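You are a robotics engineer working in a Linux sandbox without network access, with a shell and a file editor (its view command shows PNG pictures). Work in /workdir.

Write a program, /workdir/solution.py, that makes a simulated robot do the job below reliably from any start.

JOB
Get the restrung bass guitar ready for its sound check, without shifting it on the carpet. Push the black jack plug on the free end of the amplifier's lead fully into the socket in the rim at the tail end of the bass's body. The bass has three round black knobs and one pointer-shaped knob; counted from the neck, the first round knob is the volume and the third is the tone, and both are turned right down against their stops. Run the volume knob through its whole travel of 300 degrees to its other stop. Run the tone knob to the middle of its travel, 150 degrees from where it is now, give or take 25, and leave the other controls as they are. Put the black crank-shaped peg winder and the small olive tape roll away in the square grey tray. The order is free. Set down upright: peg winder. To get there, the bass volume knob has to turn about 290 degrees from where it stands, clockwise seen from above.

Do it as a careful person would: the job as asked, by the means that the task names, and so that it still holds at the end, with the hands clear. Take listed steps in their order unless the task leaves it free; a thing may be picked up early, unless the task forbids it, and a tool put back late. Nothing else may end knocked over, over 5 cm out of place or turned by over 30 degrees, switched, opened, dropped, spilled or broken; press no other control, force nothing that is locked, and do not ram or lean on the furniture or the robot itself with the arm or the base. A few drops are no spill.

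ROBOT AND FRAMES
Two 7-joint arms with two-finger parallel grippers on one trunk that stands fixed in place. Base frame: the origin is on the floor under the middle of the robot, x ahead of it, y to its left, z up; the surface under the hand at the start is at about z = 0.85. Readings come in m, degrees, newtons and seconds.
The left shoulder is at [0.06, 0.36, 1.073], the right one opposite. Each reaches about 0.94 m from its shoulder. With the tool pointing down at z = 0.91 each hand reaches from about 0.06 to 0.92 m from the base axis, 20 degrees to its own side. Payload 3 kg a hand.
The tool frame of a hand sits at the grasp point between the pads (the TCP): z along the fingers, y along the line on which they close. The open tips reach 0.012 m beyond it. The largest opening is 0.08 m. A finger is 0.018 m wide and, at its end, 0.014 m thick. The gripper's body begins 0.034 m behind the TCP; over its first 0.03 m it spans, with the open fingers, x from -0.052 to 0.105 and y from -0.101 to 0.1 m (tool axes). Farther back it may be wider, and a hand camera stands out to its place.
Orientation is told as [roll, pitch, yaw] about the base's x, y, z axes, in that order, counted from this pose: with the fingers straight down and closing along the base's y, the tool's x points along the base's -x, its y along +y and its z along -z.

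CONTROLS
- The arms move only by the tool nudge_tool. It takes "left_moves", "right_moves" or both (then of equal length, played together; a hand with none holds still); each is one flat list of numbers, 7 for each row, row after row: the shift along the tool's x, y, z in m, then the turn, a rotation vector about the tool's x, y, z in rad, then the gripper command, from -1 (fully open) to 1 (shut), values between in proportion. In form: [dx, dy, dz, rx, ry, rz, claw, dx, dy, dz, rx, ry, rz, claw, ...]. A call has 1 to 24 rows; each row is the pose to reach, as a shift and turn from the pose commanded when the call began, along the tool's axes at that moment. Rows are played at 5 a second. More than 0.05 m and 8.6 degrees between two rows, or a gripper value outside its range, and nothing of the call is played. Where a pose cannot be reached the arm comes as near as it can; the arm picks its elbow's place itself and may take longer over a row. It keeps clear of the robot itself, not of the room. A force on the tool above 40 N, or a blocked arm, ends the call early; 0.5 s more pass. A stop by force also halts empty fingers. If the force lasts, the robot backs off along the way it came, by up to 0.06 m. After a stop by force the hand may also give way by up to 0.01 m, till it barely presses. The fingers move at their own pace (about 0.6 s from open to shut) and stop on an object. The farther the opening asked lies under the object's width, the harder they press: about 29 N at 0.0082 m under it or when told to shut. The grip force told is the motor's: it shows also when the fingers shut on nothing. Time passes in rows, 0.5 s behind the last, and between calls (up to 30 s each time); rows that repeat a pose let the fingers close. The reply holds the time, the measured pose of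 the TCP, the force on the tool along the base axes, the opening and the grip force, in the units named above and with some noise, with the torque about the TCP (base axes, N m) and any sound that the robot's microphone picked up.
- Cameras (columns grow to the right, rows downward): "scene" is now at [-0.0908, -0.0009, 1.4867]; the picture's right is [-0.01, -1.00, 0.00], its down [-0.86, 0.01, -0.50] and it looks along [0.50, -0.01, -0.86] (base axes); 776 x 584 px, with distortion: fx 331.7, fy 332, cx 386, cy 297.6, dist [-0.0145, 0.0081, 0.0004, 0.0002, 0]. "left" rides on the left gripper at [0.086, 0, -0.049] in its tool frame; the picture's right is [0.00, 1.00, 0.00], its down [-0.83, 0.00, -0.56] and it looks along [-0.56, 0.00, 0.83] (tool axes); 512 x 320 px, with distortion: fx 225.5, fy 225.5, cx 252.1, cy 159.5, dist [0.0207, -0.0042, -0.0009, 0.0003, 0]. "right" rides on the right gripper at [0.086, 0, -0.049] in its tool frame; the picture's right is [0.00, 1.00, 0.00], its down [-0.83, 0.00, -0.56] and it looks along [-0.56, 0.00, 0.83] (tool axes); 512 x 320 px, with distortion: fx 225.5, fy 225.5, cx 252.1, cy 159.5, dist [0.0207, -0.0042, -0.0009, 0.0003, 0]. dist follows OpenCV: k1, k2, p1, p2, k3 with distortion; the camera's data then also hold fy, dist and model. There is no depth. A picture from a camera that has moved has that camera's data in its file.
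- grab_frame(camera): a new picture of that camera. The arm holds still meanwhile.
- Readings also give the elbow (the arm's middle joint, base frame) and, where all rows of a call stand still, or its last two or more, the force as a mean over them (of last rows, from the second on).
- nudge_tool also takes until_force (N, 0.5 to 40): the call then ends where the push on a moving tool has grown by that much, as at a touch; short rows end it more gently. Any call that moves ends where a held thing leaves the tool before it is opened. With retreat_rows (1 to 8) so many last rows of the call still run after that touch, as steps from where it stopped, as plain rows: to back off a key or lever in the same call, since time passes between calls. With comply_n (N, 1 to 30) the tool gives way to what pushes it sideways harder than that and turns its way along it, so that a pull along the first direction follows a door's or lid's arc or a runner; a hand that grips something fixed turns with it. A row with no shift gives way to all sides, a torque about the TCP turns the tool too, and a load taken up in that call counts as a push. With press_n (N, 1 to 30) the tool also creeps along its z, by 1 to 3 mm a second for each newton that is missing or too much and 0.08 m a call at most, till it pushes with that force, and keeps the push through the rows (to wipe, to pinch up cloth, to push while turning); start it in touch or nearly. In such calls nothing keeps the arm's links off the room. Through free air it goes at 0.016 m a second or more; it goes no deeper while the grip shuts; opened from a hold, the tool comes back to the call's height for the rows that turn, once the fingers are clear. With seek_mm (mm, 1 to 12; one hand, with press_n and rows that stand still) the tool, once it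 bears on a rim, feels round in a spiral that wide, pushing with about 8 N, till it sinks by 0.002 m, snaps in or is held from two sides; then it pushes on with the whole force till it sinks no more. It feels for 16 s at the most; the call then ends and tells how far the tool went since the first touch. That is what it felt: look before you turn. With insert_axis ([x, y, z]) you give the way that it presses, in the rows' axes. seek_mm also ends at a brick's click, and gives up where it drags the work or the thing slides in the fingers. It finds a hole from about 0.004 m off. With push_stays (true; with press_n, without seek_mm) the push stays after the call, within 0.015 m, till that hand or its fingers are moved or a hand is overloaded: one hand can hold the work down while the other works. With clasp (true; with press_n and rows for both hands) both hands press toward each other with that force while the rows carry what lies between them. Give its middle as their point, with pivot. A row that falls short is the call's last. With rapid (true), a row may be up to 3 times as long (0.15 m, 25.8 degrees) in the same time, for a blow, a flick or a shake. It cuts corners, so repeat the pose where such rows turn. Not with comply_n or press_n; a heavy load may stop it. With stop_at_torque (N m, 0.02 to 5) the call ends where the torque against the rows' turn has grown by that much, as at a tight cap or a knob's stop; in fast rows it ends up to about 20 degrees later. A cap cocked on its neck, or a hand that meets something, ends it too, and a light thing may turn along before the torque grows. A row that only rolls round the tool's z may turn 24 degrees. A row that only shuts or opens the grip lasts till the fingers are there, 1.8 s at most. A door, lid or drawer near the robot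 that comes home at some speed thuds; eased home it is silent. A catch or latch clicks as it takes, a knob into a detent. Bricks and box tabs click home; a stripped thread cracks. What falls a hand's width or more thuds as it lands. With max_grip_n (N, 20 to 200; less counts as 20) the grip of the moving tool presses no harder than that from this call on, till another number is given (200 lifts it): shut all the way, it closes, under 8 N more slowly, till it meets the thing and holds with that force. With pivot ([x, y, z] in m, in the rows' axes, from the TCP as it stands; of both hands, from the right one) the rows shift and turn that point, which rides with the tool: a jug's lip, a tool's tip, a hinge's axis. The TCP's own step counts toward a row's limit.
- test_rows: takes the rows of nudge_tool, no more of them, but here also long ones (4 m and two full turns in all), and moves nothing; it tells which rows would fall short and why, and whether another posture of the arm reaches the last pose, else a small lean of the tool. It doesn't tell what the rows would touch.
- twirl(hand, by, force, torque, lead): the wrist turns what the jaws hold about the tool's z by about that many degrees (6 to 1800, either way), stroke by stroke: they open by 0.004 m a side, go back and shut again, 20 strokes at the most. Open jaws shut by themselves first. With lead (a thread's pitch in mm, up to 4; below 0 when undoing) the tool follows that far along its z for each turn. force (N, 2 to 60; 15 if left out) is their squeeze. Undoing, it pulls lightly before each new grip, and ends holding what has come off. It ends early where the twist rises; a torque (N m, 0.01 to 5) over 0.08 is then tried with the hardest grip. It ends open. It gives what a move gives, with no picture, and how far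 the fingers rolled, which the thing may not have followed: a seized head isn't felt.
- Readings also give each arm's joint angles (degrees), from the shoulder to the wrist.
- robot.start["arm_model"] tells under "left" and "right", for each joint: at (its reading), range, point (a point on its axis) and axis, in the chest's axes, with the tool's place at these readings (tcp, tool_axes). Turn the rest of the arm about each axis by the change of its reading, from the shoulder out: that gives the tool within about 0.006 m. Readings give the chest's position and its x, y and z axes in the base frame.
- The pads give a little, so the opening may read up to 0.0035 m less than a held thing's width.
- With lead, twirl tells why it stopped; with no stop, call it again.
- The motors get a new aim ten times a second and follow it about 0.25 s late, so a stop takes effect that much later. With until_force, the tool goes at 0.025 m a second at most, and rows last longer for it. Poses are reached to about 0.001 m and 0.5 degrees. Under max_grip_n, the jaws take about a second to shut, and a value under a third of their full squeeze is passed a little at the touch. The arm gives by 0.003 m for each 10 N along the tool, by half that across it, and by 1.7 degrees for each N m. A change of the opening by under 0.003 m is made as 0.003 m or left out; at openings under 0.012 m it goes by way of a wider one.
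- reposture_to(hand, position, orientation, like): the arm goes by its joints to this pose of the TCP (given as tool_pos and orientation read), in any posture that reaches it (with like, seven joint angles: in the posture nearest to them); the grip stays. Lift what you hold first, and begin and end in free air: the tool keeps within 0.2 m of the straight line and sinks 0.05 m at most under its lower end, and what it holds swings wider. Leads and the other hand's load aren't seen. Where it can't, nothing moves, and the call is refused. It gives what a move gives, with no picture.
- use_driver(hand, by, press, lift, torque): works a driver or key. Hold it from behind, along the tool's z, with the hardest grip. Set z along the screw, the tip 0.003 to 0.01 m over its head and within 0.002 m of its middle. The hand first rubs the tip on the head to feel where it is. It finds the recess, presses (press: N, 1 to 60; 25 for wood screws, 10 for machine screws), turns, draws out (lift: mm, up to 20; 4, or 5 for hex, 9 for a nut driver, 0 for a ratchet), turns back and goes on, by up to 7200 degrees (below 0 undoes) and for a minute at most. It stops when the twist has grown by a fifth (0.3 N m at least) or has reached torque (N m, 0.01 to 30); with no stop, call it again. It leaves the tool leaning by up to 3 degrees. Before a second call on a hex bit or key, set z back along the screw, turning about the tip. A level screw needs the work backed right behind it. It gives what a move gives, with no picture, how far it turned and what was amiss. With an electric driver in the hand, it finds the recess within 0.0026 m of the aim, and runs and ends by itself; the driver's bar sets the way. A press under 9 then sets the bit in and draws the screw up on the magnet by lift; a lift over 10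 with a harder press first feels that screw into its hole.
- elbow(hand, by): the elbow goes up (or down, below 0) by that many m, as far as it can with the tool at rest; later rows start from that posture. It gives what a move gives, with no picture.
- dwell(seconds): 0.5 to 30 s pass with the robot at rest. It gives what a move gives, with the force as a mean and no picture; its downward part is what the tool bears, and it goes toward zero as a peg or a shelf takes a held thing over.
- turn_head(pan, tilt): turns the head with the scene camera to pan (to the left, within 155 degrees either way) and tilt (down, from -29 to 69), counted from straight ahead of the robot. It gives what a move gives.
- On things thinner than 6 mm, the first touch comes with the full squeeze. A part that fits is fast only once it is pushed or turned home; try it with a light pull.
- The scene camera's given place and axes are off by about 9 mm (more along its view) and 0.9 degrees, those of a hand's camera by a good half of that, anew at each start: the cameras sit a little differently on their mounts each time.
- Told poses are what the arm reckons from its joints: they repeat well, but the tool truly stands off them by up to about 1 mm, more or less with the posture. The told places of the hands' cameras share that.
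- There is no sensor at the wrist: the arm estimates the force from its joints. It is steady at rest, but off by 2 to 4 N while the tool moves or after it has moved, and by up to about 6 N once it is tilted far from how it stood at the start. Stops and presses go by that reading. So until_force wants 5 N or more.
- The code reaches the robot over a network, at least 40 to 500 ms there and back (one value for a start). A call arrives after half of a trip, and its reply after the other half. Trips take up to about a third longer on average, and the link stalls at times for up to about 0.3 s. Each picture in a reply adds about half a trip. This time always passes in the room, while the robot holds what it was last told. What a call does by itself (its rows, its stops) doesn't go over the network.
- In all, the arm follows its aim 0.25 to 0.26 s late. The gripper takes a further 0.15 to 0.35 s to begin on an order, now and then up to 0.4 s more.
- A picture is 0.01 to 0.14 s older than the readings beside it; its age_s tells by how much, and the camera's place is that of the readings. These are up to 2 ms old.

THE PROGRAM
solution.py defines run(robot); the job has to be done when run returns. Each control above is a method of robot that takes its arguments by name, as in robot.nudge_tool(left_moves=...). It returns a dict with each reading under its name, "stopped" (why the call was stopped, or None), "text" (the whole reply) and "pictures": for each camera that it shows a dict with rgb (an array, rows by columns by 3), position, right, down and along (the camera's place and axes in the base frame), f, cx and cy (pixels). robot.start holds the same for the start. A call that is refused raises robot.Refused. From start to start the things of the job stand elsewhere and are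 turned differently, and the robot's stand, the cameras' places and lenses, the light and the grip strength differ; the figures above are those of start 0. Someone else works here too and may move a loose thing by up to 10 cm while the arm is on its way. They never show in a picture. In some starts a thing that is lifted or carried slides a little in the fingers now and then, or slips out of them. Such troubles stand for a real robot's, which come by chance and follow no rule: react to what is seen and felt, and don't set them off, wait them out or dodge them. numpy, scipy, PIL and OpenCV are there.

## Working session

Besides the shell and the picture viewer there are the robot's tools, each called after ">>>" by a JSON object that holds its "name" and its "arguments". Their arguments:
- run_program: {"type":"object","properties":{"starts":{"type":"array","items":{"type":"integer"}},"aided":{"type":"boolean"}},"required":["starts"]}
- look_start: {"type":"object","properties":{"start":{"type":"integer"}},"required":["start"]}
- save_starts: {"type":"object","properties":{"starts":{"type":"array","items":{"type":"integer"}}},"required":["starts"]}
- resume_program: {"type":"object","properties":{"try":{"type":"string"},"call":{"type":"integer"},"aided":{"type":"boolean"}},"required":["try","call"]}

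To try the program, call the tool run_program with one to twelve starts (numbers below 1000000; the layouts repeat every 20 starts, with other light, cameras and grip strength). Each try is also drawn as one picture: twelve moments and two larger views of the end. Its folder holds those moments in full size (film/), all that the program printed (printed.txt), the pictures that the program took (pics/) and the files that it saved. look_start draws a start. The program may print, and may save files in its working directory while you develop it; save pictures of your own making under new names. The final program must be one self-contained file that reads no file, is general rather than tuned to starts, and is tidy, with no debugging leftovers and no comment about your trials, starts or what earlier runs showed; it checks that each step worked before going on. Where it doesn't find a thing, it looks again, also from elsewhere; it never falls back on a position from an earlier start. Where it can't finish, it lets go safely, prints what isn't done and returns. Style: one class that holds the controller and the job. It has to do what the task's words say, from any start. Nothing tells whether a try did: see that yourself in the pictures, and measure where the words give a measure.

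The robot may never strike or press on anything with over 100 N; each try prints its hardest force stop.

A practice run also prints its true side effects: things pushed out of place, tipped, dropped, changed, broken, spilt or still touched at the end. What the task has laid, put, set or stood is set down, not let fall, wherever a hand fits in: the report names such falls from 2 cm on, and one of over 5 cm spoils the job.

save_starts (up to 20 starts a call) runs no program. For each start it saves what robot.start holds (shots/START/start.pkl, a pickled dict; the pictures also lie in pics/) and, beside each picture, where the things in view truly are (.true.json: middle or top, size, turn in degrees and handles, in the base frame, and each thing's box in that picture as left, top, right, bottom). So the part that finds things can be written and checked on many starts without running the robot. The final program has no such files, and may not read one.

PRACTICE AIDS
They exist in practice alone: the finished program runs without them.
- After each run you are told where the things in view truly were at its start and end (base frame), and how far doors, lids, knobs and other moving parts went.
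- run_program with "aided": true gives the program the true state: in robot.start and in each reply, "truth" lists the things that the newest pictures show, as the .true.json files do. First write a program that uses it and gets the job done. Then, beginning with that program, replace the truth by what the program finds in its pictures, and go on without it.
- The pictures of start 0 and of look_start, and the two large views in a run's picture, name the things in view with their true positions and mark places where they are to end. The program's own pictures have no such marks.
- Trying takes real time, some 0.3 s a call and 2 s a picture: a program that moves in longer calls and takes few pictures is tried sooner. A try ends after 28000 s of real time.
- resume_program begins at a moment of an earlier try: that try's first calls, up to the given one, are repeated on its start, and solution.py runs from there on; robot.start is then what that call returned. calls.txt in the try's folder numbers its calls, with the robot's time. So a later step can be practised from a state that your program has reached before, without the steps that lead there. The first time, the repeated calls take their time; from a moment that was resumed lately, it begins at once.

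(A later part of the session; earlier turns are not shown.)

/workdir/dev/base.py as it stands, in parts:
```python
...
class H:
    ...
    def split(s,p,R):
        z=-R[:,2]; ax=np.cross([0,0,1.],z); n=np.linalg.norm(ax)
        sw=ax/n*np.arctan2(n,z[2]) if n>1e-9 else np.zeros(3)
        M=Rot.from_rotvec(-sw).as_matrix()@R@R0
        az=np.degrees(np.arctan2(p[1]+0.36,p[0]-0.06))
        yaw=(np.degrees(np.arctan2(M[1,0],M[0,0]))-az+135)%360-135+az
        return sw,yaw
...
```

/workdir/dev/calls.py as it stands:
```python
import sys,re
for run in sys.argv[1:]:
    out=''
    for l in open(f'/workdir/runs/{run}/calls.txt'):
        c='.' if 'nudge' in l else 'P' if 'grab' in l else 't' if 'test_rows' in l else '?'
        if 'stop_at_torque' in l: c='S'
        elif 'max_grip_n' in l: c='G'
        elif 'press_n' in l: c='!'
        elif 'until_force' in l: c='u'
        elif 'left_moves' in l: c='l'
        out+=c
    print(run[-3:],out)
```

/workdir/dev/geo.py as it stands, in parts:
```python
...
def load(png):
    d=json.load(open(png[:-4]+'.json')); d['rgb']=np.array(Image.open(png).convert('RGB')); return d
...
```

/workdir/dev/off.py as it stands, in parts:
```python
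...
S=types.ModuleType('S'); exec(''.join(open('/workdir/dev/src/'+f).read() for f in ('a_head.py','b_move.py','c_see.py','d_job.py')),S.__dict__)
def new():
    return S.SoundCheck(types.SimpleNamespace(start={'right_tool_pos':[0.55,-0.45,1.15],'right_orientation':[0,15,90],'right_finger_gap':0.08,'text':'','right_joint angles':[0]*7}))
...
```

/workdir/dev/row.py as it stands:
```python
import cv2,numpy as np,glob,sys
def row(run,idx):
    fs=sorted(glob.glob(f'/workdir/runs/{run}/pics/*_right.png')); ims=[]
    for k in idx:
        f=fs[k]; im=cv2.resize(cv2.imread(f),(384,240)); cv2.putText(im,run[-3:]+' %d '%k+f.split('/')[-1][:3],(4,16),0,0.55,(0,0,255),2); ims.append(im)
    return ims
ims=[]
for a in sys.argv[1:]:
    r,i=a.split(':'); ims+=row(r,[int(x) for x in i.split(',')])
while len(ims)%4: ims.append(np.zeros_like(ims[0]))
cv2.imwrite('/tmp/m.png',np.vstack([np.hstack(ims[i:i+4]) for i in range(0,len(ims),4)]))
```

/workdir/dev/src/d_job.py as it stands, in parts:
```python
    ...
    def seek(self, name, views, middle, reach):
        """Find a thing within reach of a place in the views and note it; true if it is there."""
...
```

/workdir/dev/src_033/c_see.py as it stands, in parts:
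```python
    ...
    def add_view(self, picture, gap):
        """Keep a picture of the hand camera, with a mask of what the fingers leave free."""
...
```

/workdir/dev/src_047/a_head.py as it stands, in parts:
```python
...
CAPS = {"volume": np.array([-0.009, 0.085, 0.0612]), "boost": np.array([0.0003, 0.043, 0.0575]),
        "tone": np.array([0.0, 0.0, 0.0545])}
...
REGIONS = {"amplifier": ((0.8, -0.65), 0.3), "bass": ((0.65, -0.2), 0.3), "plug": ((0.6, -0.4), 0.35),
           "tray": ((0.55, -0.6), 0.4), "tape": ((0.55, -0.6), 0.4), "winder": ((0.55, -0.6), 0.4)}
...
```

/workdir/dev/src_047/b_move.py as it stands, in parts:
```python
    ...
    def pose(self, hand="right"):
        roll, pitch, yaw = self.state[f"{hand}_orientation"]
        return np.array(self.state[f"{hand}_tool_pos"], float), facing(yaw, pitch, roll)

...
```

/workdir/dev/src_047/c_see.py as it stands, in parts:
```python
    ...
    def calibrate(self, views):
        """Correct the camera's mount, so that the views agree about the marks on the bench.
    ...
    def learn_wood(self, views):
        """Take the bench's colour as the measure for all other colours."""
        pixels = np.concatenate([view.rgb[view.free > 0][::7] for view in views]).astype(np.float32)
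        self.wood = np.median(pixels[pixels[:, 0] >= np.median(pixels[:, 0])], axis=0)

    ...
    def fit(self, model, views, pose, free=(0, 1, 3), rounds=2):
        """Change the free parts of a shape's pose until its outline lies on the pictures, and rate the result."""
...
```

>>> {"name": "run_program", "arguments": {"starts": [183,185,187,189,190,192,194,196,197,198]}}

```text
start 183: the program ran to its end; ended at 244 s after 133 calls; force stops 0; side effects: none; picture: runs/047_start183/film.png
truly, at the start (base frame, m): black jack plug middle [0.583, -0.35, 0.856], turned -90.0 degrees; bass guitar middle [0.566, 0.294, 0.911], turned 38.0 degrees; bass volume knob middle [0.675, -0.051, 0.904], turned to 0.0 degrees (shut 0.0, open 300.0); bass tone knob middle [0.684, -0.137, 0.898], turned to 0.0 degrees (shut 0.0, open 300.0); peg winder middle [0.458, -0.418, 0.887], turned 8.0 degrees; grey tray top [0.388, -0.522, 0.854], turned -80.0 degrees; olive masking tape roll middle [0.59, -0.652, 0.859], turned 79.0 degrees; pickup selector switch middle [0.508, 0.182, 0.927], turned to 0.0 degrees (shut -22.0, open 22.0); bass boost knob middle [0.684, -0.094, 0.901], turned to 20.0 degrees (shut 0.0, open 300.0); filter pointer knob middle [0.668, -0.175, 0.894], turned to 135.0 degrees (shut 0.0, open 150.0)
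truly, at the end (base frame, m): black jack plug middle [0.73, -0.207, 0.868], turned 38.0 degrees; bass guitar middle [0.566, 0.295, 0.911], turned 38.0 degrees; bass volume knob middle [0.674, -0.051, 0.904], turned to 299.9 degrees (shut 0.0, open 300.0); bass tone knob middle [0.684, -0.137, 0.898], turned to 152.3 degrees (shut 0.0, open 300.0); peg winder middle [0.405, -0.504, 0.891], turned -51.0 degrees; grey tray top [0.388, -0.522, 0.854], turned -80.0 degrees; olive masking tape roll middle [0.394, -0.544, 0.863], turned 74.0 degrees; filter pointer knob middle [0.668, -0.175, 0.894], turned to 135.0 degrees (shut 0.0, open 150.0); bass boost knob middle [0.684, -0.094, 0.901], turned to 20.0 degrees (shut 0.0, open 300.0); instrument lead middle [0.718, -0.355, 0.887]; contact cleaner can middle [0.929, -0.064, 0.907], turned -70.0 degrees; silver jack plug middle [0.808, -0.526, 1.053], turned -90.0 degrees; purple guitar pick middle [0.943, 0.058, 1.007], turned -90.0 degrees; copper desoldering braid middle [0.843, 0.021, 0.853]; black guitar pick middle [0.949, 0.076, 1.006], turned 110.0 degrees; green guitar pick middle [0.93, 0.084, 1.006], turned -70.0 degrees
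truly, parts that move: bass volume knob turns from 0 (shut) to 300 (open) degrees: 0 at the start, 0 to 300 on the way, 299.9 at the end; bass tone knob turns from 0 (shut) to 300 (open) degrees: 0 at the start, 0 to 152.3 on the way, 152.3 at the end; pickup selector switch turns from -22 (shut) to 22 (open) degrees: 0 at the start, 0 to 0 on the way, 0 at the end; bass boost knob turns from 0 (shut) to 300 (open) degrees: 20 at the start, 20 to 20 on the way, 20 at the end; filter pointer knob turns from 0 (shut) to 150 (open) degrees: 135 at the start, 135 to 135 on the way, 135 at the end; amplifier volume knob turns from 0 (shut) to 300 (open) degrees: 0 at the start, 0 to 0 on the way, 0 at the end; amplifier power switch turns from -22 (shut) to 22 (open) degrees: -22 at the start, -22 to -22 on the way, -22 at the end; preamp switch turns from -22 (shut) to 22 (open) degrees: 22 at the start, 22 to 22 on the way, 22 at the end

start 185: the program ran to its end; ended at 236 s after 138 calls; force stops 0; side effects: none; picture: runs/047_start185/film.png
truly, at the start (base frame, m): black jack plug middle [0.633, -0.35, 0.856], turned -90.0 degrees; bass guitar middle [0.617, 0.294, 0.911], turned 38.0 degrees; bass volume knob middle [0.725, -0.052, 0.904], turned to 0.0 degrees (shut 0.0, open 300.0); bass tone knob middle [0.734, -0.137, 0.898], turned to 0.0 degrees (shut 0.0, open 300.0); peg winder middle [0.42, -0.411, 0.887], turned -122.0 degrees; grey tray top [0.583, -0.695, 0.854], turned -89.0 degrees; olive masking tape roll middle [0.483, -0.668, 0.859], turned 93.0 degrees; pickup selector switch middle [0.558, 0.182, 0.927], turned to 0.0 degrees (shut -22.0, open 22.0)
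truly, at the end (base frame, m): black jack plug middle [0.779, -0.207, 0.868], turned 38.0 degrees; bass guitar middle [0.616, 0.295, 0.911], turned 38.0 degrees; bass volume knob middle [0.724, -0.051, 0.904], turned to 300.0 degrees (shut 0.0, open 300.0); bass tone knob middle [0.733, -0.137, 0.898], turned to 150.5 degrees (shut 0.0, open 300.0); peg winder middle [0.609, -0.703, 0.891], turned -90.0 degrees; grey tray top [0.583, -0.695, 0.854], turned -89.0 degrees; olive masking tape roll middle [0.566, -0.695, 0.863], turned 79.0 degrees; filter pointer knob middle [0.717, -0.175, 0.894], turned to 135.0 degrees (shut 0.0, open 150.0); bass boost knob middle [0.733, -0.094, 0.901], turned to 20.0 degrees (shut 0.0, open 300.0); instrument lead middle [0.768, -0.355, 0.887]; contact cleaner can middle [0.979, -0.064, 0.907], turned -70.0 degrees; silver jack plug middle [0.858, -0.526, 1.053], turned -90.0 degrees; purple guitar pick middle [0.993, 0.057, 1.007], turned -90.0 degrees; copper desoldering braid middle [0.893, 0.021, 0.853]; green guitar pick middle [0.98, 0.084, 1.006], turned -70.0 degrees; black guitar pick middle [0.999, 0.075, 1.006], turned 110.0 degrees
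truly, parts that move: bass volume knob turns from 0 (shut) to 300 (open) degrees: 0 at the start, 0 to 300 on the way, 300 at the end; bass tone knob turns from 0 (shut) to 300 (open) degrees: 0 at the start, 0 to 150.7 on the way, 150.5 at the end; pickup selector switch turns from -22 (shut) to 22 (open) degrees: 0 at the start, 0 to 0 on the way, 0 at the end; amplifier volume knob turns from 0 (shut) to 300 (open) degrees: 0 at the start, 0 to 0 on the way, 0 at the end; filter pointer knob turns from 0 (shut) to 150 (open) degrees: 135 at the start, 135 to 135 on the way, 135 at the end; bass boost knob turns from 0 (shut) to 300 (open) degrees: 20 at the start, 20 to 20 on the way, 20 at the end; preamp switch turns from -22 (shut) to 22 (open) degrees: 22 at the start, 22 to 22 on the way, 22 at the end

start 187: the program ran to its end; ended at 254 s after 141 calls; force stops 0; side effects: none; picture: runs/047_start187/film.png
truly, at the start (base frame, m): black jack plug middle [0.633, -0.4, 0.856], turned -90.0 degrees; bass guitar middle [0.617, 0.244, 0.911], turned 38.0 degrees; bass volume knob middle [0.725, -0.102, 0.904], turned to 0.0 degrees (shut 0.0, open 300.0); bass tone knob middle [0.734, -0.187, 0.898], turned to 0.0 degrees (shut 0.0, open 300.0); peg winder middle [0.526, -0.46, 0.887], turned -123.0 degrees; grey tray top [0.5, -0.775, 0.854], turned -170.0 degrees; olive masking tape roll middle [0.786, -0.748, 0.859], turned 141.0 degrees; pickup selector switch middle [0.558, 0.132, 0.927], turned to 0.0 degrees (shut -22.0, open 22.0); bass boost knob middle [0.734, -0.145, 0.901], turned to 20.0 degrees (shut 0.0, open 300.0); filter pointer knob middle [0.718, -0.226, 0.894], turned to 135.0 degrees (shut 0.0, open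 150.0)
truly, at the end (base frame, m): black jack plug middle [0.779, -0.257, 0.868], turned 38.0 degrees; bass guitar middle [0.616, 0.245, 0.911], turned 38.0 degrees; bass volume knob middle [0.724, -0.101, 0.904], turned to 299.0 degrees (shut 0.0, open 300.0); bass tone knob middle [0.733, -0.187, 0.898], turned to 150.8 degrees (shut 0.0, open 300.0); peg winder middle [0.474, -0.771, 0.891], turned -95.0 degrees; filter pointer knob middle [0.717, -0.225, 0.894], turned to 135.0 degrees (shut 0.0, open 150.0); bass boost knob middle [0.733, -0.144, 0.901], turned to 20.0 degrees (shut 0.0, open 300.0); contact cleaner spray button middle [0.979, -0.114, 0.974], slid to -0.0 (shut 0.0, open 0.003); instrument lead middle [0.765, -0.409, 0.887]; contact cleaner can middle [0.979, -0.114, 0.907], turned -70.0 degrees; silver jack plug middle [0.858, -0.576, 1.053], turned -90.0 degrees; purple guitar pick middle [0.993, 0.007, 1.007], turned -90.0 degrees; copper desoldering braid middle [0.893, -0.029, 0.853]; green guitar pick middle [0.98, 0.034, 1.006], turned -70.0 degrees; black guitar pick middle [0.999, 0.025, 1.006], turned 110.0 degrees; desoldering wick spool middle [0.974, -0.047, 0.867], turned 40.0 degrees
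truly, parts that move: bass volume knob turns from 0 (shut) to 300 (open) degrees: 0 at the start, 0 to 300 on the way, 299 at the end; bass tone knob turns from 0 (shut) to 300 (open) degrees: 0 at the start, 0 to 150.8 on the way, 150.8 at the end; pickup selector switch turns from -22 (shut) to 22 (open) degrees: 0 at the start, 0 to 0 on the way, 0 at the end; bass boost knob turns from 0 (shut) to 300 (open) degrees: 20 at the start, 20 to 20 on the way, 20 at the end; filter pointer knob turns from 0 (shut) to 150 (open) degrees: 135 at the start, 135 to 135 on the way, 135 at the end; amplifier volume knob turns from 0 (shut) to 300 (open) degrees: 0 at the start, 0 to 0 on the way, 0 at the end; contact cleaner spray button slides from 0 (shut) to 3 (open) mm: -0 at the start, -0 to -0 on the way, -0 at the end; preamp switch turns from -22 (shut) to 22 (open) degrees: 22 at the start, 22 to 22 on the way, 22 at the end

start 189: the program ran to its end; ended at 296 s after 164 calls; force stops 0; side effects: none; picture: runs/047_start189/film.png
truly, at the start (base frame, m): black jack plug middle [0.633, -0.4, 0.856], turned -90.0 degrees; bass guitar middle [0.616, 0.244, 0.911], turned 38.0 degrees; bass volume knob middle [0.725, -0.101, 0.904], turned to 0.0 degrees (shut 0.0, open 300.0); bass tone knob middle [0.734, -0.187, 0.898], turned to 0.0 degrees (shut 0.0, open 300.0); peg winder middle [0.697, -0.486, 0.887], turned 5.0 degrees; grey tray top [0.403, -0.74, 0.854], turned 148.0 degrees; olive masking tape roll middle [0.477, -0.469, 0.859], turned 154.0 degrees; pickup selector switch middle [0.558, 0.132, 0.927], turned to 0.0 degrees (shut -22.0, open 22.0)
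truly, at the end (base frame, m): black jack plug middle [0.78, -0.257, 0.868], turned 38.0 degrees; bass guitar middle [0.617, 0.244, 0.911], turned 38.0 degrees; bass volume knob middle [0.725, -0.101, 0.904], turned to 300.0 degrees (shut 0.0, open 300.0); bass tone knob middle [0.734, -0.187, 0.898], turned to 150.5 degrees (shut 0.0, open 300.0); peg winder middle [0.421, -0.726, 0.891], turned -33.0 degrees; olive masking tape roll middle [0.394, -0.754, 0.863], turned -151.0 degrees; filter pointer knob middle [0.717, -0.225, 0.894], turned to 135.0 degrees (shut 0.0, open 150.0); bass boost knob middle [0.734, -0.144, 0.901], turned to 20.0 degrees (shut 0.0, open 300.0); instrument lead middle [0.768, -0.404, 0.887]; contact cleaner can middle [0.979, -0.114, 0.907], turned -70.0 degrees; silver jack plug middle [0.858, -0.576, 1.053], turned -90.0 degrees; purple guitar pick middle [0.993, 0.008, 1.007], turned -90.0 degrees; copper desoldering braid middle [0.893, -0.029, 0.853]; black guitar pick middle [0.999, 0.026, 1.006], turned 110.0 degrees; green guitar pick middle [0.98, 0.034, 1.006], turned -70.0 degrees; desoldering wick spool middle [0.974, -0.046, 0.867], turned 40.0 degrees
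truly, parts that move: bass volume knob turns from 0 (shut) to 300 (open) degrees: 0 at the start, 0 to 300 on the way, 300 at the end; bass tone knob turns from 0 (shut) to 300 (open) degrees: 0 at the start, 0 to 150.5 on the way, 150.5 at the end; pickup selector switch turns from -22 (shut) to 22 (open) degrees: 0 at the start, 0 to 0 on the way, 0 at the end; amplifier volume knob turns from 0 (shut) to 300 (open) degrees: 0 at the start, 0 to 0 on the way, 0 at the end; filter pointer knob turns from 0 (shut) to 150 (open) degrees: 135 at the start, 135 to 135 on the way, 135 at the end; bass boost knob turns from 0 (shut) to 300 (open) degrees: 20 at the start, 20 to 20 on the way, 20 at the end; preamp switch turns from -22 (shut) to 22 (open) degrees: 22 at the start, 22 to 22 on the way, 22 at the end

start 190: the program ran to its end; ended at 230 s after 133 calls; force stops 0; side effects: none; picture: runs/047_start190/film.png
truly, at the start (base frame, m): black jack plug middle [0.583, -0.3, 0.856], turned -90.0 degrees; bass guitar middle [0.566, 0.344, 0.911], turned 38.0 degrees; bass volume knob middle [0.675, -0.001, 0.904], turned to 0.0 degrees (shut 0.0, open 300.0); bass tone knob middle [0.684, -0.087, 0.898], turned to 0.0 degrees (shut 0.0, open 300.0); peg winder middle [0.47, -0.578, 0.887], turned -96.0 degrees; grey tray top [0.503, -0.688, 0.854], turned -162.0 degrees; olive masking tape roll middle [0.388, -0.684, 0.859], turned -114.0 degrees
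truly, at the end (base frame, m): black jack plug middle [0.73, -0.157, 0.868], turned 38.0 degrees; bass guitar middle [0.566, 0.344, 0.911], turned 38.0 degrees; bass volume knob middle [0.675, -0.001, 0.904], turned to 300.0 degrees (shut 0.0, open 300.0); bass tone knob middle [0.684, -0.087, 0.898], turned to 151.0 degrees (shut 0.0, open 300.0); peg winder middle [0.489, -0.673, 0.891], turned -162.0 degrees; grey tray top [0.503, -0.688, 0.854], turned -162.0 degrees; filter pointer knob middle [0.668, -0.125, 0.894], turned to 135.0 degrees (shut 0.0, open 150.0); bass boost knob middle [0.684, -0.044, 0.901], turned to 20.0 degrees (shut 0.0, open 300.0); contact cleaner spray button middle [0.929, -0.014, 0.974], slid to -0.0 (shut 0.0, open 0.003); instrument lead middle [0.717, -0.306, 0.887]; contact cleaner can middle [0.929, -0.014, 0.907], turned -70.0 degrees; silver jack plug middle [0.808, -0.476, 1.053], turned -90.0 degrees; purple guitar pick middle [0.943, 0.108, 1.007], turned -90.0 degrees; copper desoldering braid middle [0.843, 0.071, 0.853]; green guitar pick middle [0.93, 0.134, 1.006], turned -70.0 degrees; black guitar pick middle [0.949, 0.126, 1.006], turned 110.0 degrees
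truly, parts that move: bass volume knob turns from 0 (shut) to 300 (open) degrees: 0 at the start, 0 to 300 on the way, 300 at the end; bass tone knob turns from 0 (shut) to 300 (open) degrees: 0 at the start, 0 to 151 on the way, 151 at the end; pickup selector switch turns from -22 (shut) to 22 (open) degrees: 0 at the start, 0 to 0 on the way, 0 at the end; amplifier volume knob turns from 0 (shut) to 300 (open) degrees: 0 at the start, 0 to 0 on the way, 0 at the end; filter pointer knob turns from 0 (shut) to 150 (open) degrees: 135 at the start, 135 to 135 on the way, 135 at the end; bass boost knob turns from 0 (shut) to 300 (open) degrees: 20 at the start, 20 to 20 on the way, 20 at the end; contact cleaner spray button slides from 0 (shut) to 3 (open) mm: -0 at the start, -0 to -0 on the way, -0 at the end; preamp switch turns from -22 (shut) to 22 (open) degrees: 22 at the start, 22 to 22 on the way, 22 at the end

start 192: the program ran to its end; ended at 256 s after 133 calls; force stops 0; side effects: none; picture: runs/047_start192/film.png
truly, at the start (base frame, m): black jack plug middle [0.583, -0.3, 0.856], turned -90.0 degrees; bass guitar middle [0.567, 0.344, 0.911], turned 38.0 degrees; bass volume knob middle [0.675, -0.002, 0.904], turned to 0.0 degrees (shut 0.0, open 300.0); bass tone knob middle [0.684, -0.087, 0.898], turned to 0.0 degrees (shut 0.0, open 300.0); peg winder middle [0.443, -0.644, 0.887], turned 81.0 degrees; grey tray top [0.356, -0.457, 0.854], turned 69.0 degrees; olive masking tape roll middle [0.341, -0.716, 0.859], turned 162.0 degrees; grey tray middle [0.356, -0.457, 0.862], turned 69.0 degrees; pot nut spanner middle [0.58, -0.475, 0.851], turned -88.0 degrees; silver jack plug middle [0.808, -0.476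, 1.053], turned -90.0 degrees; pickup selector switch middle [0.509, 0.232, 0.927], turned to 0.0 degrees (shut -22.0, open 22.0); amplifier volume knob middle [0.82, -0.522, 1.053], turned to 0.0 degrees (shut 0.0, open 300.0); bass boost knob middle [0.684, -0.045, 0.901], turned to 20.0 degrees (shut 0.0, open 300.0); white guitar pick middle [0.628, -0.505, 0.851], turned -86.0 degrees; orange guitar pick middle [0.628, -0.465, 0.851], turned -122.0 degrees; filter pointer knob middle [0.668, -0.126, 0.894], turned to 135.0 degrees (shut 0.0, open 150.0)
truly, at the end (base frame, m): black jack plug middle [0.73, -0.157, 0.868], turned 38.0 degrees; bass guitar middle [0.566, 0.344, 0.911], turned 38.0 degrees; bass volume knob middle [0.674, -0.001, 0.904], turned to 299.7 degrees (shut 0.0, open 300.0); bass tone knob middle [0.684, -0.087, 0.898], turned to 151.0 degrees (shut 0.0, open 300.0); peg winder middle [0.344, -0.443, 0.891], turned 71.0 degrees; grey tray top [0.356, -0.457, 0.854], turned 69.0 degrees; olive masking tape roll middle [0.374, -0.464, 0.863], turned 156.0 degrees; filter pointer knob middle [0.667, -0.125, 0.894], turned to 135.0 degrees (shut 0.0, open 150.0); bass boost knob middle [0.684, -0.044, 0.901], turned to 20.0 degrees (shut 0.0, open 300.0); instrument lead middle [0.717, -0.306, 0.887]; contact cleaner can middle [0.929, -0.014, 0.907], turned -70.0 degrees; silver jack plug middle [0.808, -0.476, 1.053], turned -90.0 degrees; purple guitar pick middle [0.943, 0.107, 1.007], turned -90.0 degrees; copper desoldering braid middle [0.843, 0.071, 0.853]; black guitar pick middle [0.949, 0.125, 1.006], turned 110.0 degrees; green guitar pick middle [0.93, 0.134, 1.006], turned -70.0 degrees
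truly, parts that move: bass volume knob turns from 0 (shut) to 300 (open) degrees: 0 at the start, 0 to 299.7 on the way, 299.7 at the end; bass tone knob turns from 0 (shut) to 300 (open) degrees: 0 at the start, 0 to 151 on the way, 151 at the end; pickup selector switch turns from -22 (shut) to 22 (open) degrees: 0 at the start, 0 to 0 on the way, 0 at the end; amplifier volume knob turns from 0 (shut) to 300 (open) degrees: 0 at the start, 0 to 0 on the way, 0 at the end; bass boost knob turns from 0 (shut) to 300 (open) degrees: 20 at the start, 20 to 20 on the way, 20 at the end; filter pointer knob turns from 0 (shut) to 150 (open) degrees: 135 at the start, 135 to 135 on the way, 135 at the end; amplifier power switch turns from -22 (shut) to 22 (open) degrees: -22 at the start, -22 to -22 on the way, -22 at the end; preamp switch turns from -22 (shut) to 22 (open) degrees: 22 at the start, 22 to 22 on the way, 22 at the end

start 194: the program ran to its end; ended at 316 s after 163 calls; force stops 0; side effects: none; picture: runs/047_start194/film.png
truly, at the start (base frame, m): black jack plug middle [0.533, -0.45, 0.856], turned -90.0 degrees; bass guitar middle [0.517, 0.194, 0.911], turned 38.0 degrees; bass volume knob middle [0.625, -0.152, 0.904], turned to 0.0 degrees (shut 0.0, open 300.0); bass tone knob middle [0.634, -0.237, 0.898], turned to 0.0 degrees (shut 0.0, open 300.0); peg winder middle [0.492, -0.665, 0.887], turned -176.0 degrees; grey tray top [0.412, -0.557, 0.854], turned -123.0 degrees; olive masking tape roll middle [0.415, -0.738, 0.859], turned 132.0 degrees; grey tray middle [0.412, -0.557, 0.862], turned -123.0 degrees; instrument lead middle [0.604, -0.469, 0.886]; silver jack plug middle [0.758, -0.626, 1.053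], turned -90.0 degrees; pot nut spanner middle [0.53, -0.625, 0.851], turned -88.0 degrees; orange guitar pick middle [0.578, -0.615, 0.851], turned -122.0 degrees; amplifier volume knob middle [0.77, -0.672, 1.053], turned to 0.0 degrees (shut 0.0, open 300.0)
truly, at the end (base frame, m): black jack plug middle [0.68, -0.307, 0.868], turned 38.0 degrees; bass guitar middle [0.517, 0.194, 0.911], turned 38.0 degrees; bass volume knob middle [0.624, -0.151, 0.904], turned to 299.6 degrees (shut 0.0, open 300.0); bass tone knob middle [0.634, -0.237, 0.898], turned to 150.5 degrees (shut 0.0, open 300.0); peg winder middle [0.413, -0.576, 0.891], turned -154.0 degrees; grey tray top [0.412, -0.557, 0.854], turned -123.0 degrees; olive masking tape roll middle [0.398, -0.548, 0.863], turned 101.0 degrees; filter pointer knob middle [0.617, -0.275, 0.894], turned to 135.0 degrees (shut 0.0, open 150.0); bass boost knob middle [0.634, -0.194, 0.901], turned to 20.0 degrees (shut 0.0, open 300.0); instrument lead middle [0.667, -0.455, 0.887]; contact cleaner can middle [0.879, -0.164, 0.907], turned -70.0 degrees; silver jack plug middle [0.758, -0.626, 1.053], turned -90.0 degrees; purple guitar pick middle [0.893, -0.043, 1.007], turned -90.0 degrees; copper desoldering braid middle [0.793, -0.079, 0.853]; black guitar pick middle [0.899, -0.025, 1.006], turned 110.0 degrees; green guitar pick middle [0.88, -0.016, 1.006], turned -70.0 degrees
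truly, parts that move: bass volume knob turns from 0 (shut) to 300 (open) degrees: 0 at the start, 0 to 300 on the way, 299.6 at the end; bass tone knob turns from 0 (shut) to 300 (open) degrees: 0 at the start, 0 to 150.5 on the way, 150.5 at the end; amplifier volume knob turns from 0 (shut) to 300 (open) degrees: 0 at the start, 0 to 0 on the way, 0 at the end; amplifier power switch turns from -22 (shut) to 22 (open) degrees: -22 at the start, -22 to -22 on the way, -22 at the end; filter pointer knob turns from 0 (shut) to 150 (open) degrees: 135 at the start, 135 to 135 on the way, 135 at the end; bass boost knob turns from 0 (shut) to 300 (open) degrees: 20 at the start, 20 to 20 on the way, 20 at the end; pickup selector switch turns from -22 (shut) to 22 (open) degrees: 0 at the start, 0 to 0 on the way, 0 at the end; preamp switch turns from -22 (shut) to 22 (open) degrees: 22 at the start, 22 to 22 on the way, 22 at the end

start 196: the program ran to its end; ended at 225 s after 133 calls; force stops 0; side effects: none; picture: runs/047_start196/film.png
truly, at the start (base frame, m): black jack plug middle [0.683, -0.4, 0.856], turned -90.0 degrees; bass guitar middle [0.666, 0.244, 0.911], turned 38.0 degrees; bass volume knob middle [0.775, -0.101, 0.904], turned to 0.0 degrees (shut 0.0, open 300.0); bass tone knob middle [0.784, -0.187, 0.898], turned to 0.0 degrees (shut 0.0, open 300.0); peg winder middle [0.683, -0.487, 0.887], turned 39.0 degrees; grey tray top [0.469, -0.537, 0.854], turned 24.0 degrees; olive masking tape roll middle [0.441, -0.68, 0.859], turned 99.0 degrees; pickup selector switch middle [0.608, 0.132, 0.927], turned to 0.0 degrees (shut -22.0, open 22.0); grey tray middle [0.469, -0.537, 0.862], turned 24.0 degrees
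truly, at the end (base frame, m): black jack plug middle [0.827, -0.257, 0.868], turned 38.0 degrees; bass guitar middle [0.665, 0.245, 0.911], turned 38.0 degrees; bass volume knob middle [0.772, -0.101, 0.904], turned to 298.8 degrees (shut 0.0, open 300.0); bass tone knob middle [0.781, -0.187, 0.898], turned to 150.4 degrees (shut 0.0, open 300.0); peg winder middle [0.485, -0.55, 0.891], turned 24.0 degrees; grey tray top [0.469, -0.537, 0.854], turned 24.0 degrees; olive masking tape roll middle [0.462, -0.521, 0.863], turned 33.0 degrees; filter pointer knob middle [0.765, -0.225, 0.894], turned to 135.0 degrees (shut 0.0, open 150.0); bass boost knob middle [0.782, -0.144, 0.901], turned to 20.0 degrees (shut 0.0, open 300.0); instrument lead middle [0.816, -0.405, 0.887]; contact cleaner can middle [1.029, -0.114, 0.907], turned -70.0 degrees; silver jack plug middle [0.908, -0.576, 1.053], turned -90.0 degrees; purple guitar pick middle [1.043, 0.008, 1.007], turned -90.0 degrees; copper desoldering braid middle [0.943, -0.029, 0.853]; black guitar pick middle [1.049, 0.026, 1.006], turned 110.0 degrees; green guitar pick middle [1.03, 0.034, 1.006], turned -70.0 degrees
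truly, parts that move: bass volume knob turns from 0 (shut) to 300 (open) degrees: 0 at the start, 0 to 298.8 on the way, 298.8 at the end; bass tone knob turns from 0 (shut) to 300 (open) degrees: 0 at the start, 0 to 150.4 on the way, 150.4 at the end; pickup selector switch turns from -22 (shut) to 22 (open) degrees: 0 at the start, 0 to 0 on the way, 0 at the end; amplifier volume knob turns from 0 (shut) to 300 (open) degrees: 0 at the start, 0 to 0 on the way, 0 at the end; filter pointer knob turns from 0 (shut) to 150 (open) degrees: 135 at the start, 135 to 135 on the way, 135 at the end; bass boost knob turns from 0 (shut) to 300 (open) degrees: 20 at the start, 20 to 20 on the way, 20 at the end; preamp switch turns from -22 (shut) to 22 (open) degrees: 22 at the start, 22 to 22 on the way, 22 at the end

start 197: the program ran to its end; ended at 286 s after 142 calls; force stops 0; side effects: none; picture: runs/047_start197/film.png
truly, at the start (base frame, m): black jack plug middle [0.583, -0.35, 0.856], turned -90.0 degrees; bass guitar middle [0.566, 0.294, 0.911], turned 38.0 degrees; bass volume knob middle [0.675, -0.051, 0.904], turned to 0.0 degrees (shut 0.0, open 300.0); bass tone knob middle [0.684, -0.137, 0.898], turned to 0.0 degrees (shut 0.0, open 300.0); peg winder middle [0.676, -0.621, 0.887], turned 160.0 degrees; grey tray top [0.497, -0.695, 0.854], turned -80.0 degrees; olive masking tape roll middle [0.555, -0.843, 0.859], turned 39.0 degrees; bass boost knob middle [0.684, -0.094, 0.901], turned to 20.0 degrees (shut 0.0, open 300.0); filter pointer knob middle [0.668, -0.175, 0.894], turned to 135.0 degrees (shut 0.0, open 150.0); pickup selector switch middle [0.508, 0.182, 0.927], turned to 0.0 degrees (shut -22.0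, open 22.0)
truly, at the end (base frame, m): black jack plug middle [0.73, -0.207, 0.868], turned 38.0 degrees; bass guitar middle [0.566, 0.295, 0.911], turned 38.0 degrees; bass volume knob middle [0.675, -0.051, 0.904], turned to 299.2 degrees (shut 0.0, open 300.0); bass tone knob middle [0.684, -0.137, 0.898], turned to 150.0 degrees (shut 0.0, open 300.0); peg winder middle [0.514, -0.689, 0.891], turned 100.0 degrees; grey tray top [0.497, -0.695, 0.854], turned -80.0 degrees; olive masking tape roll middle [0.48, -0.698, 0.863], turned 49.0 degrees; filter pointer knob middle [0.668, -0.175, 0.894], turned to 135.0 degrees (shut 0.0, open 150.0); bass boost knob middle [0.684, -0.094, 0.901], turned to 20.0 degrees (shut 0.0, open 300.0); contact cleaner spray button middle [0.929, -0.064, 0.974], slid to -0.0 (shut 0.0, open 0.003); instrument lead middle [0.718, -0.354, 0.887]; contact cleaner can middle [0.929, -0.064, 0.907], turned -70.0 degrees; silver jack plug middle [0.808, -0.526, 1.053], turned -90.0 degrees; purple guitar pick middle [0.943, 0.058, 1.007], turned -90.0 degrees; copper desoldering braid middle [0.843, 0.021, 0.853]; black guitar pick middle [0.949, 0.076, 1.006], turned 110.0 degrees
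truly, parts that move: bass volume knob turns from 0 (shut) to 300 (open) degrees: 0 at the start, 0 to 299.7 on the way, 299.2 at the end; bass tone knob turns from 0 (shut) to 300 (open) degrees: 0 at the start, 0 to 150 on the way, 150 at the end; bass boost knob turns from 0 (shut) to 300 (open) degrees: 20 at the start, 20 to 20 on the way, 20 at the end; filter pointer knob turns from 0 (shut) to 150 (open) degrees: 135 at the start, 135 to 135 on the way, 135 at the end; pickup selector switch turns from -22 (shut) to 22 (open) degrees: 0 at the start, 0 to 0 on the way, 0 at the end; amplifier volume knob turns from 0 (shut) to 300 (open) degrees: 0 at the start, 0 to 0 on the way, 0 at the end; amplifier power switch turns from -22 (shut) to 22 (open) degrees: -22 at the start, -22 to -22 on the way, -22 at the end; contact cleaner spray button slides from 0 (shut) to 3 (open) mm: -0 at the start, -0 to -0 on the way, -0 at the end

start 198: the program ran to its end; ended at 257 s after 134 calls; force stops 0; side effects: none; picture: runs/047_start198/film.png
truly, at the start (base frame, m): black jack plug middle [0.583, -0.4, 0.856], turned -90.0 degrees; bass guitar middle [0.567, 0.244, 0.911], turned 38.0 degrees; bass volume knob middle [0.675, -0.102, 0.904], turned to 0.0 degrees (shut 0.0, open 300.0); bass tone knob middle [0.684, -0.187, 0.898], turned to 0.0 degrees (shut 0.0, open 300.0); peg winder middle [0.618, -0.671, 0.887], turned -109.0 degrees; grey tray top [0.464, -0.646, 0.854], turned -6.0 degrees; olive masking tape roll middle [0.767, -0.668, 0.859], turned 128.0 degrees; pickup selector switch middle [0.508, 0.132, 0.927], turned to 0.0 degrees (shut -22.0, open 22.0); silver jack plug middle [0.808, -0.576, 1.053],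 turned -90.0 degrees; amplifier volume knob middle [0.82, -0.622, 1.053], turned to 0.0 degrees (shut 0.0, open 300.0); grey tray middle [0.464, -0.646, 0.862], turned -6.0 degrees
truly, at the end (base frame, m): black jack plug middle [0.73, -0.257, 0.868], turned 38.0 degrees; bass guitar middle [0.567, 0.244, 0.911], turned 38.0 degrees; bass volume knob middle [0.675, -0.101, 0.904], turned to 298.5 degrees (shut 0.0, open 300.0); bass tone knob middle [0.684, -0.187, 0.898], turned to 150.6 degrees (shut 0.0, open 300.0); peg winder middle [0.438, -0.652, 0.891], turned -111.0 degrees; grey tray top [0.464, -0.646, 0.854], turned -6.0 degrees; olive masking tape roll middle [0.483, -0.654, 0.863], turned -101.0 degrees; filter pointer knob middle [0.667, -0.225, 0.894], turned to 135.0 degrees (shut 0.0, open 150.0); bass boost knob middle [0.684, -0.144, 0.901], turned to 20.0 degrees (shut 0.0, open 300.0); contact cleaner spray button middle [0.929, -0.114, 0.974], slid to -0.0 (shut 0.0, open 0.003); instrument lead middle [0.717, -0.405, 0.887]; contact cleaner can middle [0.929, -0.114, 0.907], turned -70.0 degrees; silver jack plug middle [0.808, -0.576, 1.053], turned -90.0 degrees; purple guitar pick middle [0.943, 0.007, 1.007], turned -90.0 degrees; copper desoldering braid middle [0.843, -0.029, 0.853]; green guitar pick middle [0.93, 0.034, 1.006], turned -70.0 degrees
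truly, parts that move: bass volume knob turns from 0 (shut) to 300 (open) degrees: 0 at the start, 0 to 298.5 on the way, 298.5 at the end; bass tone knob turns from 0 (shut) to 300 (open) degrees: 0 at the start, 0 to 150.6 on the way, 150.6 at the end; pickup selector switch turns from -22 (shut) to 22 (open) degrees: 0 at the start, 0 to 0 on the way, 0 at the end; amplifier volume knob turns from 0 (shut) to 300 (open) degrees: 0 at the start, 0 to 0 on the way, 0 at the end; amplifier power switch turns from -22 (shut) to 22 (open) degrees: -22 at the start, -22 to -22 on the way, -22 at the end; filter pointer knob turns from 0 (shut) to 150 (open) degrees: 135 at the start, 135 to 135 on the way, 135 at the end; bass boost knob turns from 0 (shut) to 300 (open) degrees: 20 at the start, 20 to 20 on the way, 20 at the end; contact cleaner spray button slides from 0 (shut) to 3 (open) mm: -0 at the start, -0 to -0 on the way, -0 at the end
```

```bash
cd /workdir/dev; python3 calls.py $(cd ../runs; ls -d 047_*) | cut -c1-200; cat endtray.py; python3 endtray.py $(cd ../runs; ls -d 047_*); cat ../runs/047_*/printed.txt | head
```

```text
183 ..P.P.P.P.Pt.P.P...Pt.P.....P.Pt.P.P...Pt.P.....P.P.P..P.....................................P..P.P..P..P.P..P.P...............P.P...
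185 ..P.P.P.P.Pt.P.P...Pt.P.....P.Pt.P.P...Pt.P.....P.P.P..P..........................................P..P.P..P..P.P..P.P...............P.P...
187 ..P.P.P.P.Pt.P.P...Pt.P.....P.Pt.P.P...Pt.P.....P.P.P..P.............................................P..P.P..P..P.P..P.P...............P.P...
189 ..P.P.P.P.Pt.P.P...Pt.....P.P.P.P.P.Pt.P.P...Pt.P.....P.Pt.P.P...Pt.P.....P.P.P..P..........................................P..P.P..P..P.P..P.P...............P.P...
190 ..P.P.P.P.Pt.P.P...Pt.P.....P.Pt.P.P...Pt.P.....P.P.P..P.....................................P..P.P..P..P.P..P.P...............P.P...
192 ..P.P.P.P.Pt.P.P...Pt.P.....P.Pt.P.P...Pt.P.....P.P.P..P.....................................P..P.P..P..P.P..P.P...............P.P...
194 ..P.P.P.P.Pt.P.P...Pt.P.....P.Pt.P.P...Pt.P.....P.P.P..P.............................................P..P.................P..P.P...P..P.P..P.P...............P.P...
196 ..P.P.P.P.Pt.P.P...Pt.P.....P.Pt.P.P...Pt.P.....P.P.P..P.....................................P..P.P..P..P.P..P.P...............P.P...
197 ..P.P.P.P.Pt.P.P...Pt.P.....P.Pt.P.P...Pt.P.....P.P.P..P..............................................P..P.P..P..P.P..P.P...............P.P...
198 ..P.P.P.P.Pt.P.P...Pt.P.....P.Pt.P.P...Pt..P.....P.P.P..P.....................................P..P.P..P..P.P..P.P...............P.P...
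import sys,glob,cv2,numpy as np
ims=[]
for run in sys.argv[1:]:
    L=[l for l in open(f'/workdir/runs/{run}/calls.txt')]; pat=''.join('P' if 'grab' in l else '.' for l in L)
    k=pat.index('.'*25); n=pat[:k].count('P')-2
    f=sorted(glob.glob(f'/workdir/runs/{run}/pics/*_right.png'))[n]
    im=cv2.imread(f)[20:260,110:400]; im=np.clip(255*(im/255)**0.7,0,255).astype(np.uint8); cv2.putText(im,run[-3:],(4,16),0,0.55,(0,0,255),2); ims.append(im)
while len(ims)%5 and len(ims)>5: ims.append(np.zeros_like(ims[0]))
cv2.imwrite('/tmp/m.png',np.vstack([np.hstack(ims[i:i+5]) for i in range(0,len(ims),5)]))
```

View /tmp/m.png

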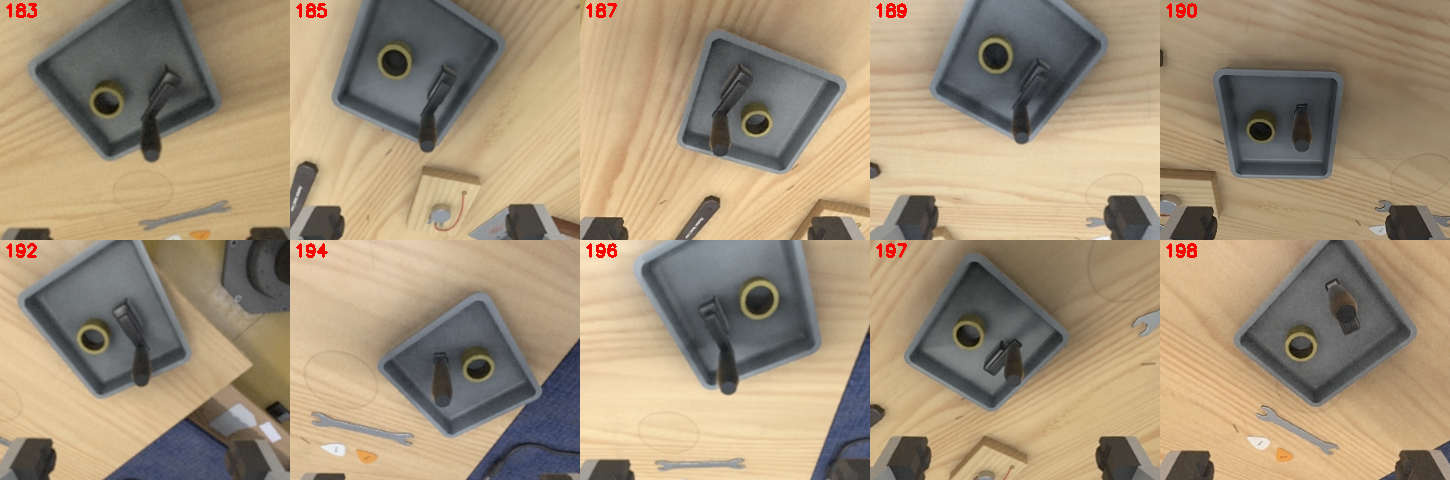

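```bash
cd /workdir/dev; python3 row.py 047_start189:7,8,9,10,11,12,13,14 047_start198:12,13,14,15; sed -n 17,30p ../runs/047_start189/calls.txt | tr '\n' ';'
```

```text
17 33.4 s nudge_tool;18 35.2 s nudge_tool;19 36.8 s nudge_tool;20 37.1 s grab_frame;21 37.8 s test_rows;22 40.3 s nudge_tool;23 41.5 s nudge_tool;24 42.9 s nudge_tool;25 44.4 s nudge_tool;26 45.9 s nudge_tool;27 46.2 s grab_frame;28 48.9 s nudge_tool;29 49.2 s grab_frame;30 50.8 s nudge_tool;
```

View /tmp/m.png

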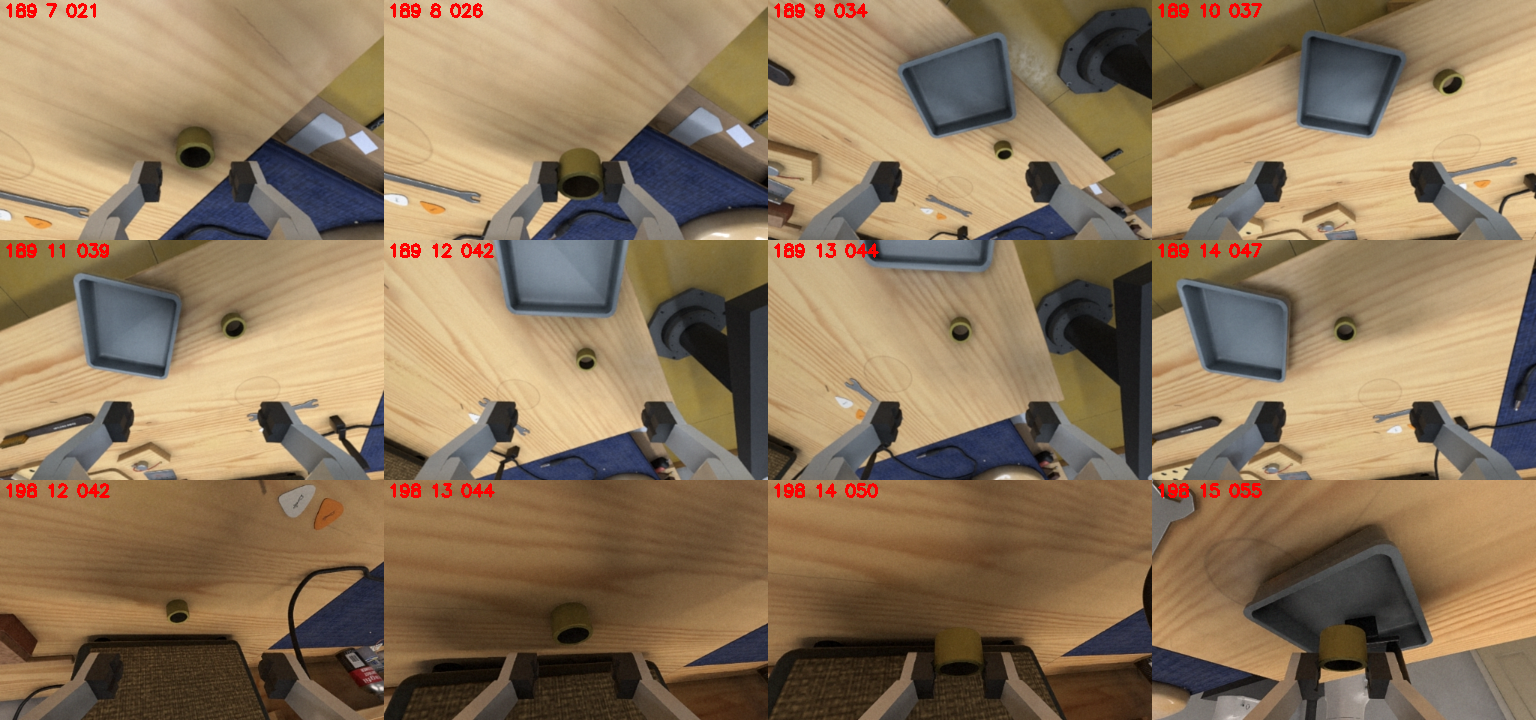

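```bash
cd /workdir/dev; cat > t38.py <<'E'
from off import *
run='047_start196'; j=new(); fs=sorted(glob.glob(f'/workdir/runs/{run}/pics/*_right.png'))[1:]
calls=[int(l.split()[0]) for l in open(f'/workdir/runs/{run}/calls.txt') if 'grab' in l]
V={c:j.add_view(load(f),0.08) for c,f in zip(calls,fs)}; print(calls)
sv=[V[c] for c in calls[:5]]; j.learn_wood(sv); j.calibrate(sv); j.seek('bass',sv,*S.REGIONS['bass'])
b=j.things['bass']
for cs in (calls[17:19],calls[19:21],calls[23:25],calls[-2:]):
    vs=[V[c] for c in cs]; r=j.fit(S.KNOBS,vs,b.pose)
    print(cs,r.pose.round(4),round(r.quality,2),[ (j.fit(S.CAP,vs,(*r.place+r.axes@cap,0),(0,1)).place[:2].round(4).tolist()) for cap in S.CAPS.values()])
E
python3 t38.py; sed -n '112,126p' ../runs/047_start196/calls.txt | tr '\n' ';'
```

```text
[3, 5, 7, 9, 11, 14, 16, 20, 23, 29, 31, 34, 36, 40, 43, 49, 51, 53, 56, 94, 97, 99, 102, 105, 107, 110, 112, 128, 130]
[53, 56] [ 0.7855 -0.1855  0.85    0.8523  0.      0.    ] 0.7 [[0.7755, -0.1006], [0.7849, -0.1438], [0.7848, -0.1868]]
[94, 97] [ 0.7852 -0.1857  0.85    0.4262  0.      0.    ] 0.69 [[0.7755, -0.101], [0.785, -0.1442], [0.785, -0.1873]]
[105, 107] [ 0.7859 -0.1872  0.85    0.8523  0.      0.    ] 0.59 [[0.7756, -0.1023], [0.7856, -0.1442], [0.7856, -0.1884]]
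[128, 130] [ 0.7829 -0.1866  0.85   -1.1364  0.      0.    ] 0.76 [[0.7756, -0.1015], [0.784, -0.1436], [0.7827, -0.1871]]
112 183.6 s grab_frame;113 185.9 s nudge_tool;114 187.0 s nudge_tool;115 191.9 s nudge_tool;116 194.3 s nudge_tool;117 198.2 s nudge_tool;118 200.3 s nudge_tool;119 202.0 s nudge_tool;120 205.4 s nudge_tool;121 207.1 s nudge_tool;122 208.3 s nudge_tool;123 211.6 s nudge_tool;124 213.5 s nudge_tool;125 214.6 s nudge_tool;126 215.7 s nudge_tool;
```

```bash
cd /workdir; cat > solution.py <<'E'
def run(robot):
    s = robot.start
    print({k: s[k] for k in s if k.endswith(("contact_force", "tool_pos"))}, s["stopped"], [l for l in s["text"].split("\n") if "heard" in l])
E
```

```text
(no output)
```

>>> {"name": "resume_program", "arguments": {"try": "runs/047_start196", "call": 119}}

```text
start 196: the program ran to its end; ended at 202 s after 0 calls; force stops 0; side effects: bass is still touched; lead plug is still touched; picture: runs/048_start196/film.png
truly, at the start (base frame, m): black jack plug middle [0.683, -0.4, 0.856], turned -90.0 degrees; bass guitar middle [0.666, 0.244, 0.911], turned 38.0 degrees; bass volume knob middle [0.775, -0.101, 0.904], turned to 0.0 degrees (shut 0.0, open 300.0); bass tone knob middle [0.784, -0.187, 0.898], turned to 0.0 degrees (shut 0.0, open 300.0); peg winder middle [0.683, -0.487, 0.887], turned 39.0 degrees; grey tray top [0.469, -0.537, 0.854], turned 24.0 degrees; olive masking tape roll middle [0.441, -0.68, 0.859], turned 99.0 degrees; pickup selector switch middle [0.608, 0.132, 0.927], turned to 0.0 degrees (shut -22.0, open 22.0); grey tray middle [0.469, -0.537, 0.862], turned 24.0 degrees
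truly, at the end (base frame, m): black jack plug middle [0.831, -0.261, 0.869], turned 38.0 degrees; bass guitar middle [0.667, 0.244, 0.911], turned 38.0 degrees; bass volume knob middle [0.775, -0.102, 0.904], turned to 298.8 degrees (shut 0.0, open 300.0); bass tone knob middle [0.784, -0.187, 0.898], turned to 150.4 degrees (shut 0.0, open 300.0); peg winder middle [0.485, -0.55, 0.891], turned 24.0 degrees; grey tray top [0.469, -0.537, 0.854], turned 24.0 degrees; olive masking tape roll middle [0.462, -0.521, 0.863], turned 33.0 degrees; filter pointer knob middle [0.768, -0.226, 0.894], turned to 135.0 degrees (shut 0.0, open 150.0); bass boost knob middle [0.784, -0.144, 0.901], turned to 20.0 degrees (shut 0.0, open 300.0); instrument lead middle [0.816, -0.411, 0.887]; cordless screwdriver middle [0.531, 0.013, 0.746], turned 29.0 degrees; white plastic strip middle [0.478, -0.164, 0.73], turned -90.0 degrees; plastic template middle [0.508, -0.24, 0.731], turned -90.0 degrees; pickup selector switch middle [0.609, 0.132, 0.927], turned to 0.0 degrees (shut -22.0, open 22.0); contact cleaner can middle [1.029, -0.114, 0.907], turned -70.0 degrees; copper desoldering braid middle [0.943, -0.029, 0.853]
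truly, parts that move: bass volume knob turns from 0 (shut) to 300 (open) degrees: 0 at the start, 0 to 298.8 on the way, 298.8 at the end; bass tone knob turns from 0 (shut) to 300 (open) degrees: 0 at the start, 0 to 150.4 on the way, 150.4 at the end; pickup selector switch turns from -22 (shut) to 22 (open) degrees: 0 at the start, 0 to 0 on the way, 0 at the end; amplifier volume knob turns from 0 (shut) to 300 (open) degrees: 0 at the start, 0 to 0 on the way, 0 at the end; filter pointer knob turns from 0 (shut) to 150 (open) degrees: 135 at the start, 135 to 135 on the way, 135 at the end; bass boost knob turns from 0 (shut) to 300 (open) degrees: 20 at the start, 20 to 20 on the way, 20 at the end; contact cleaner spray button slides from 0 (shut) to 3 (open) mm: -0 at the start, -0 to -0 on the way, -0 at the end
{'left_tool_pos': [0.6037, -0.1133, 0.9088], 'left_contact_force': [-3.8, 1.5, 20.0], 'right_tool_pos': [0.8299, -0.2591, 0.8764], 'right_contact_force': [-0.5, -0.3, -2.0]} None []
```

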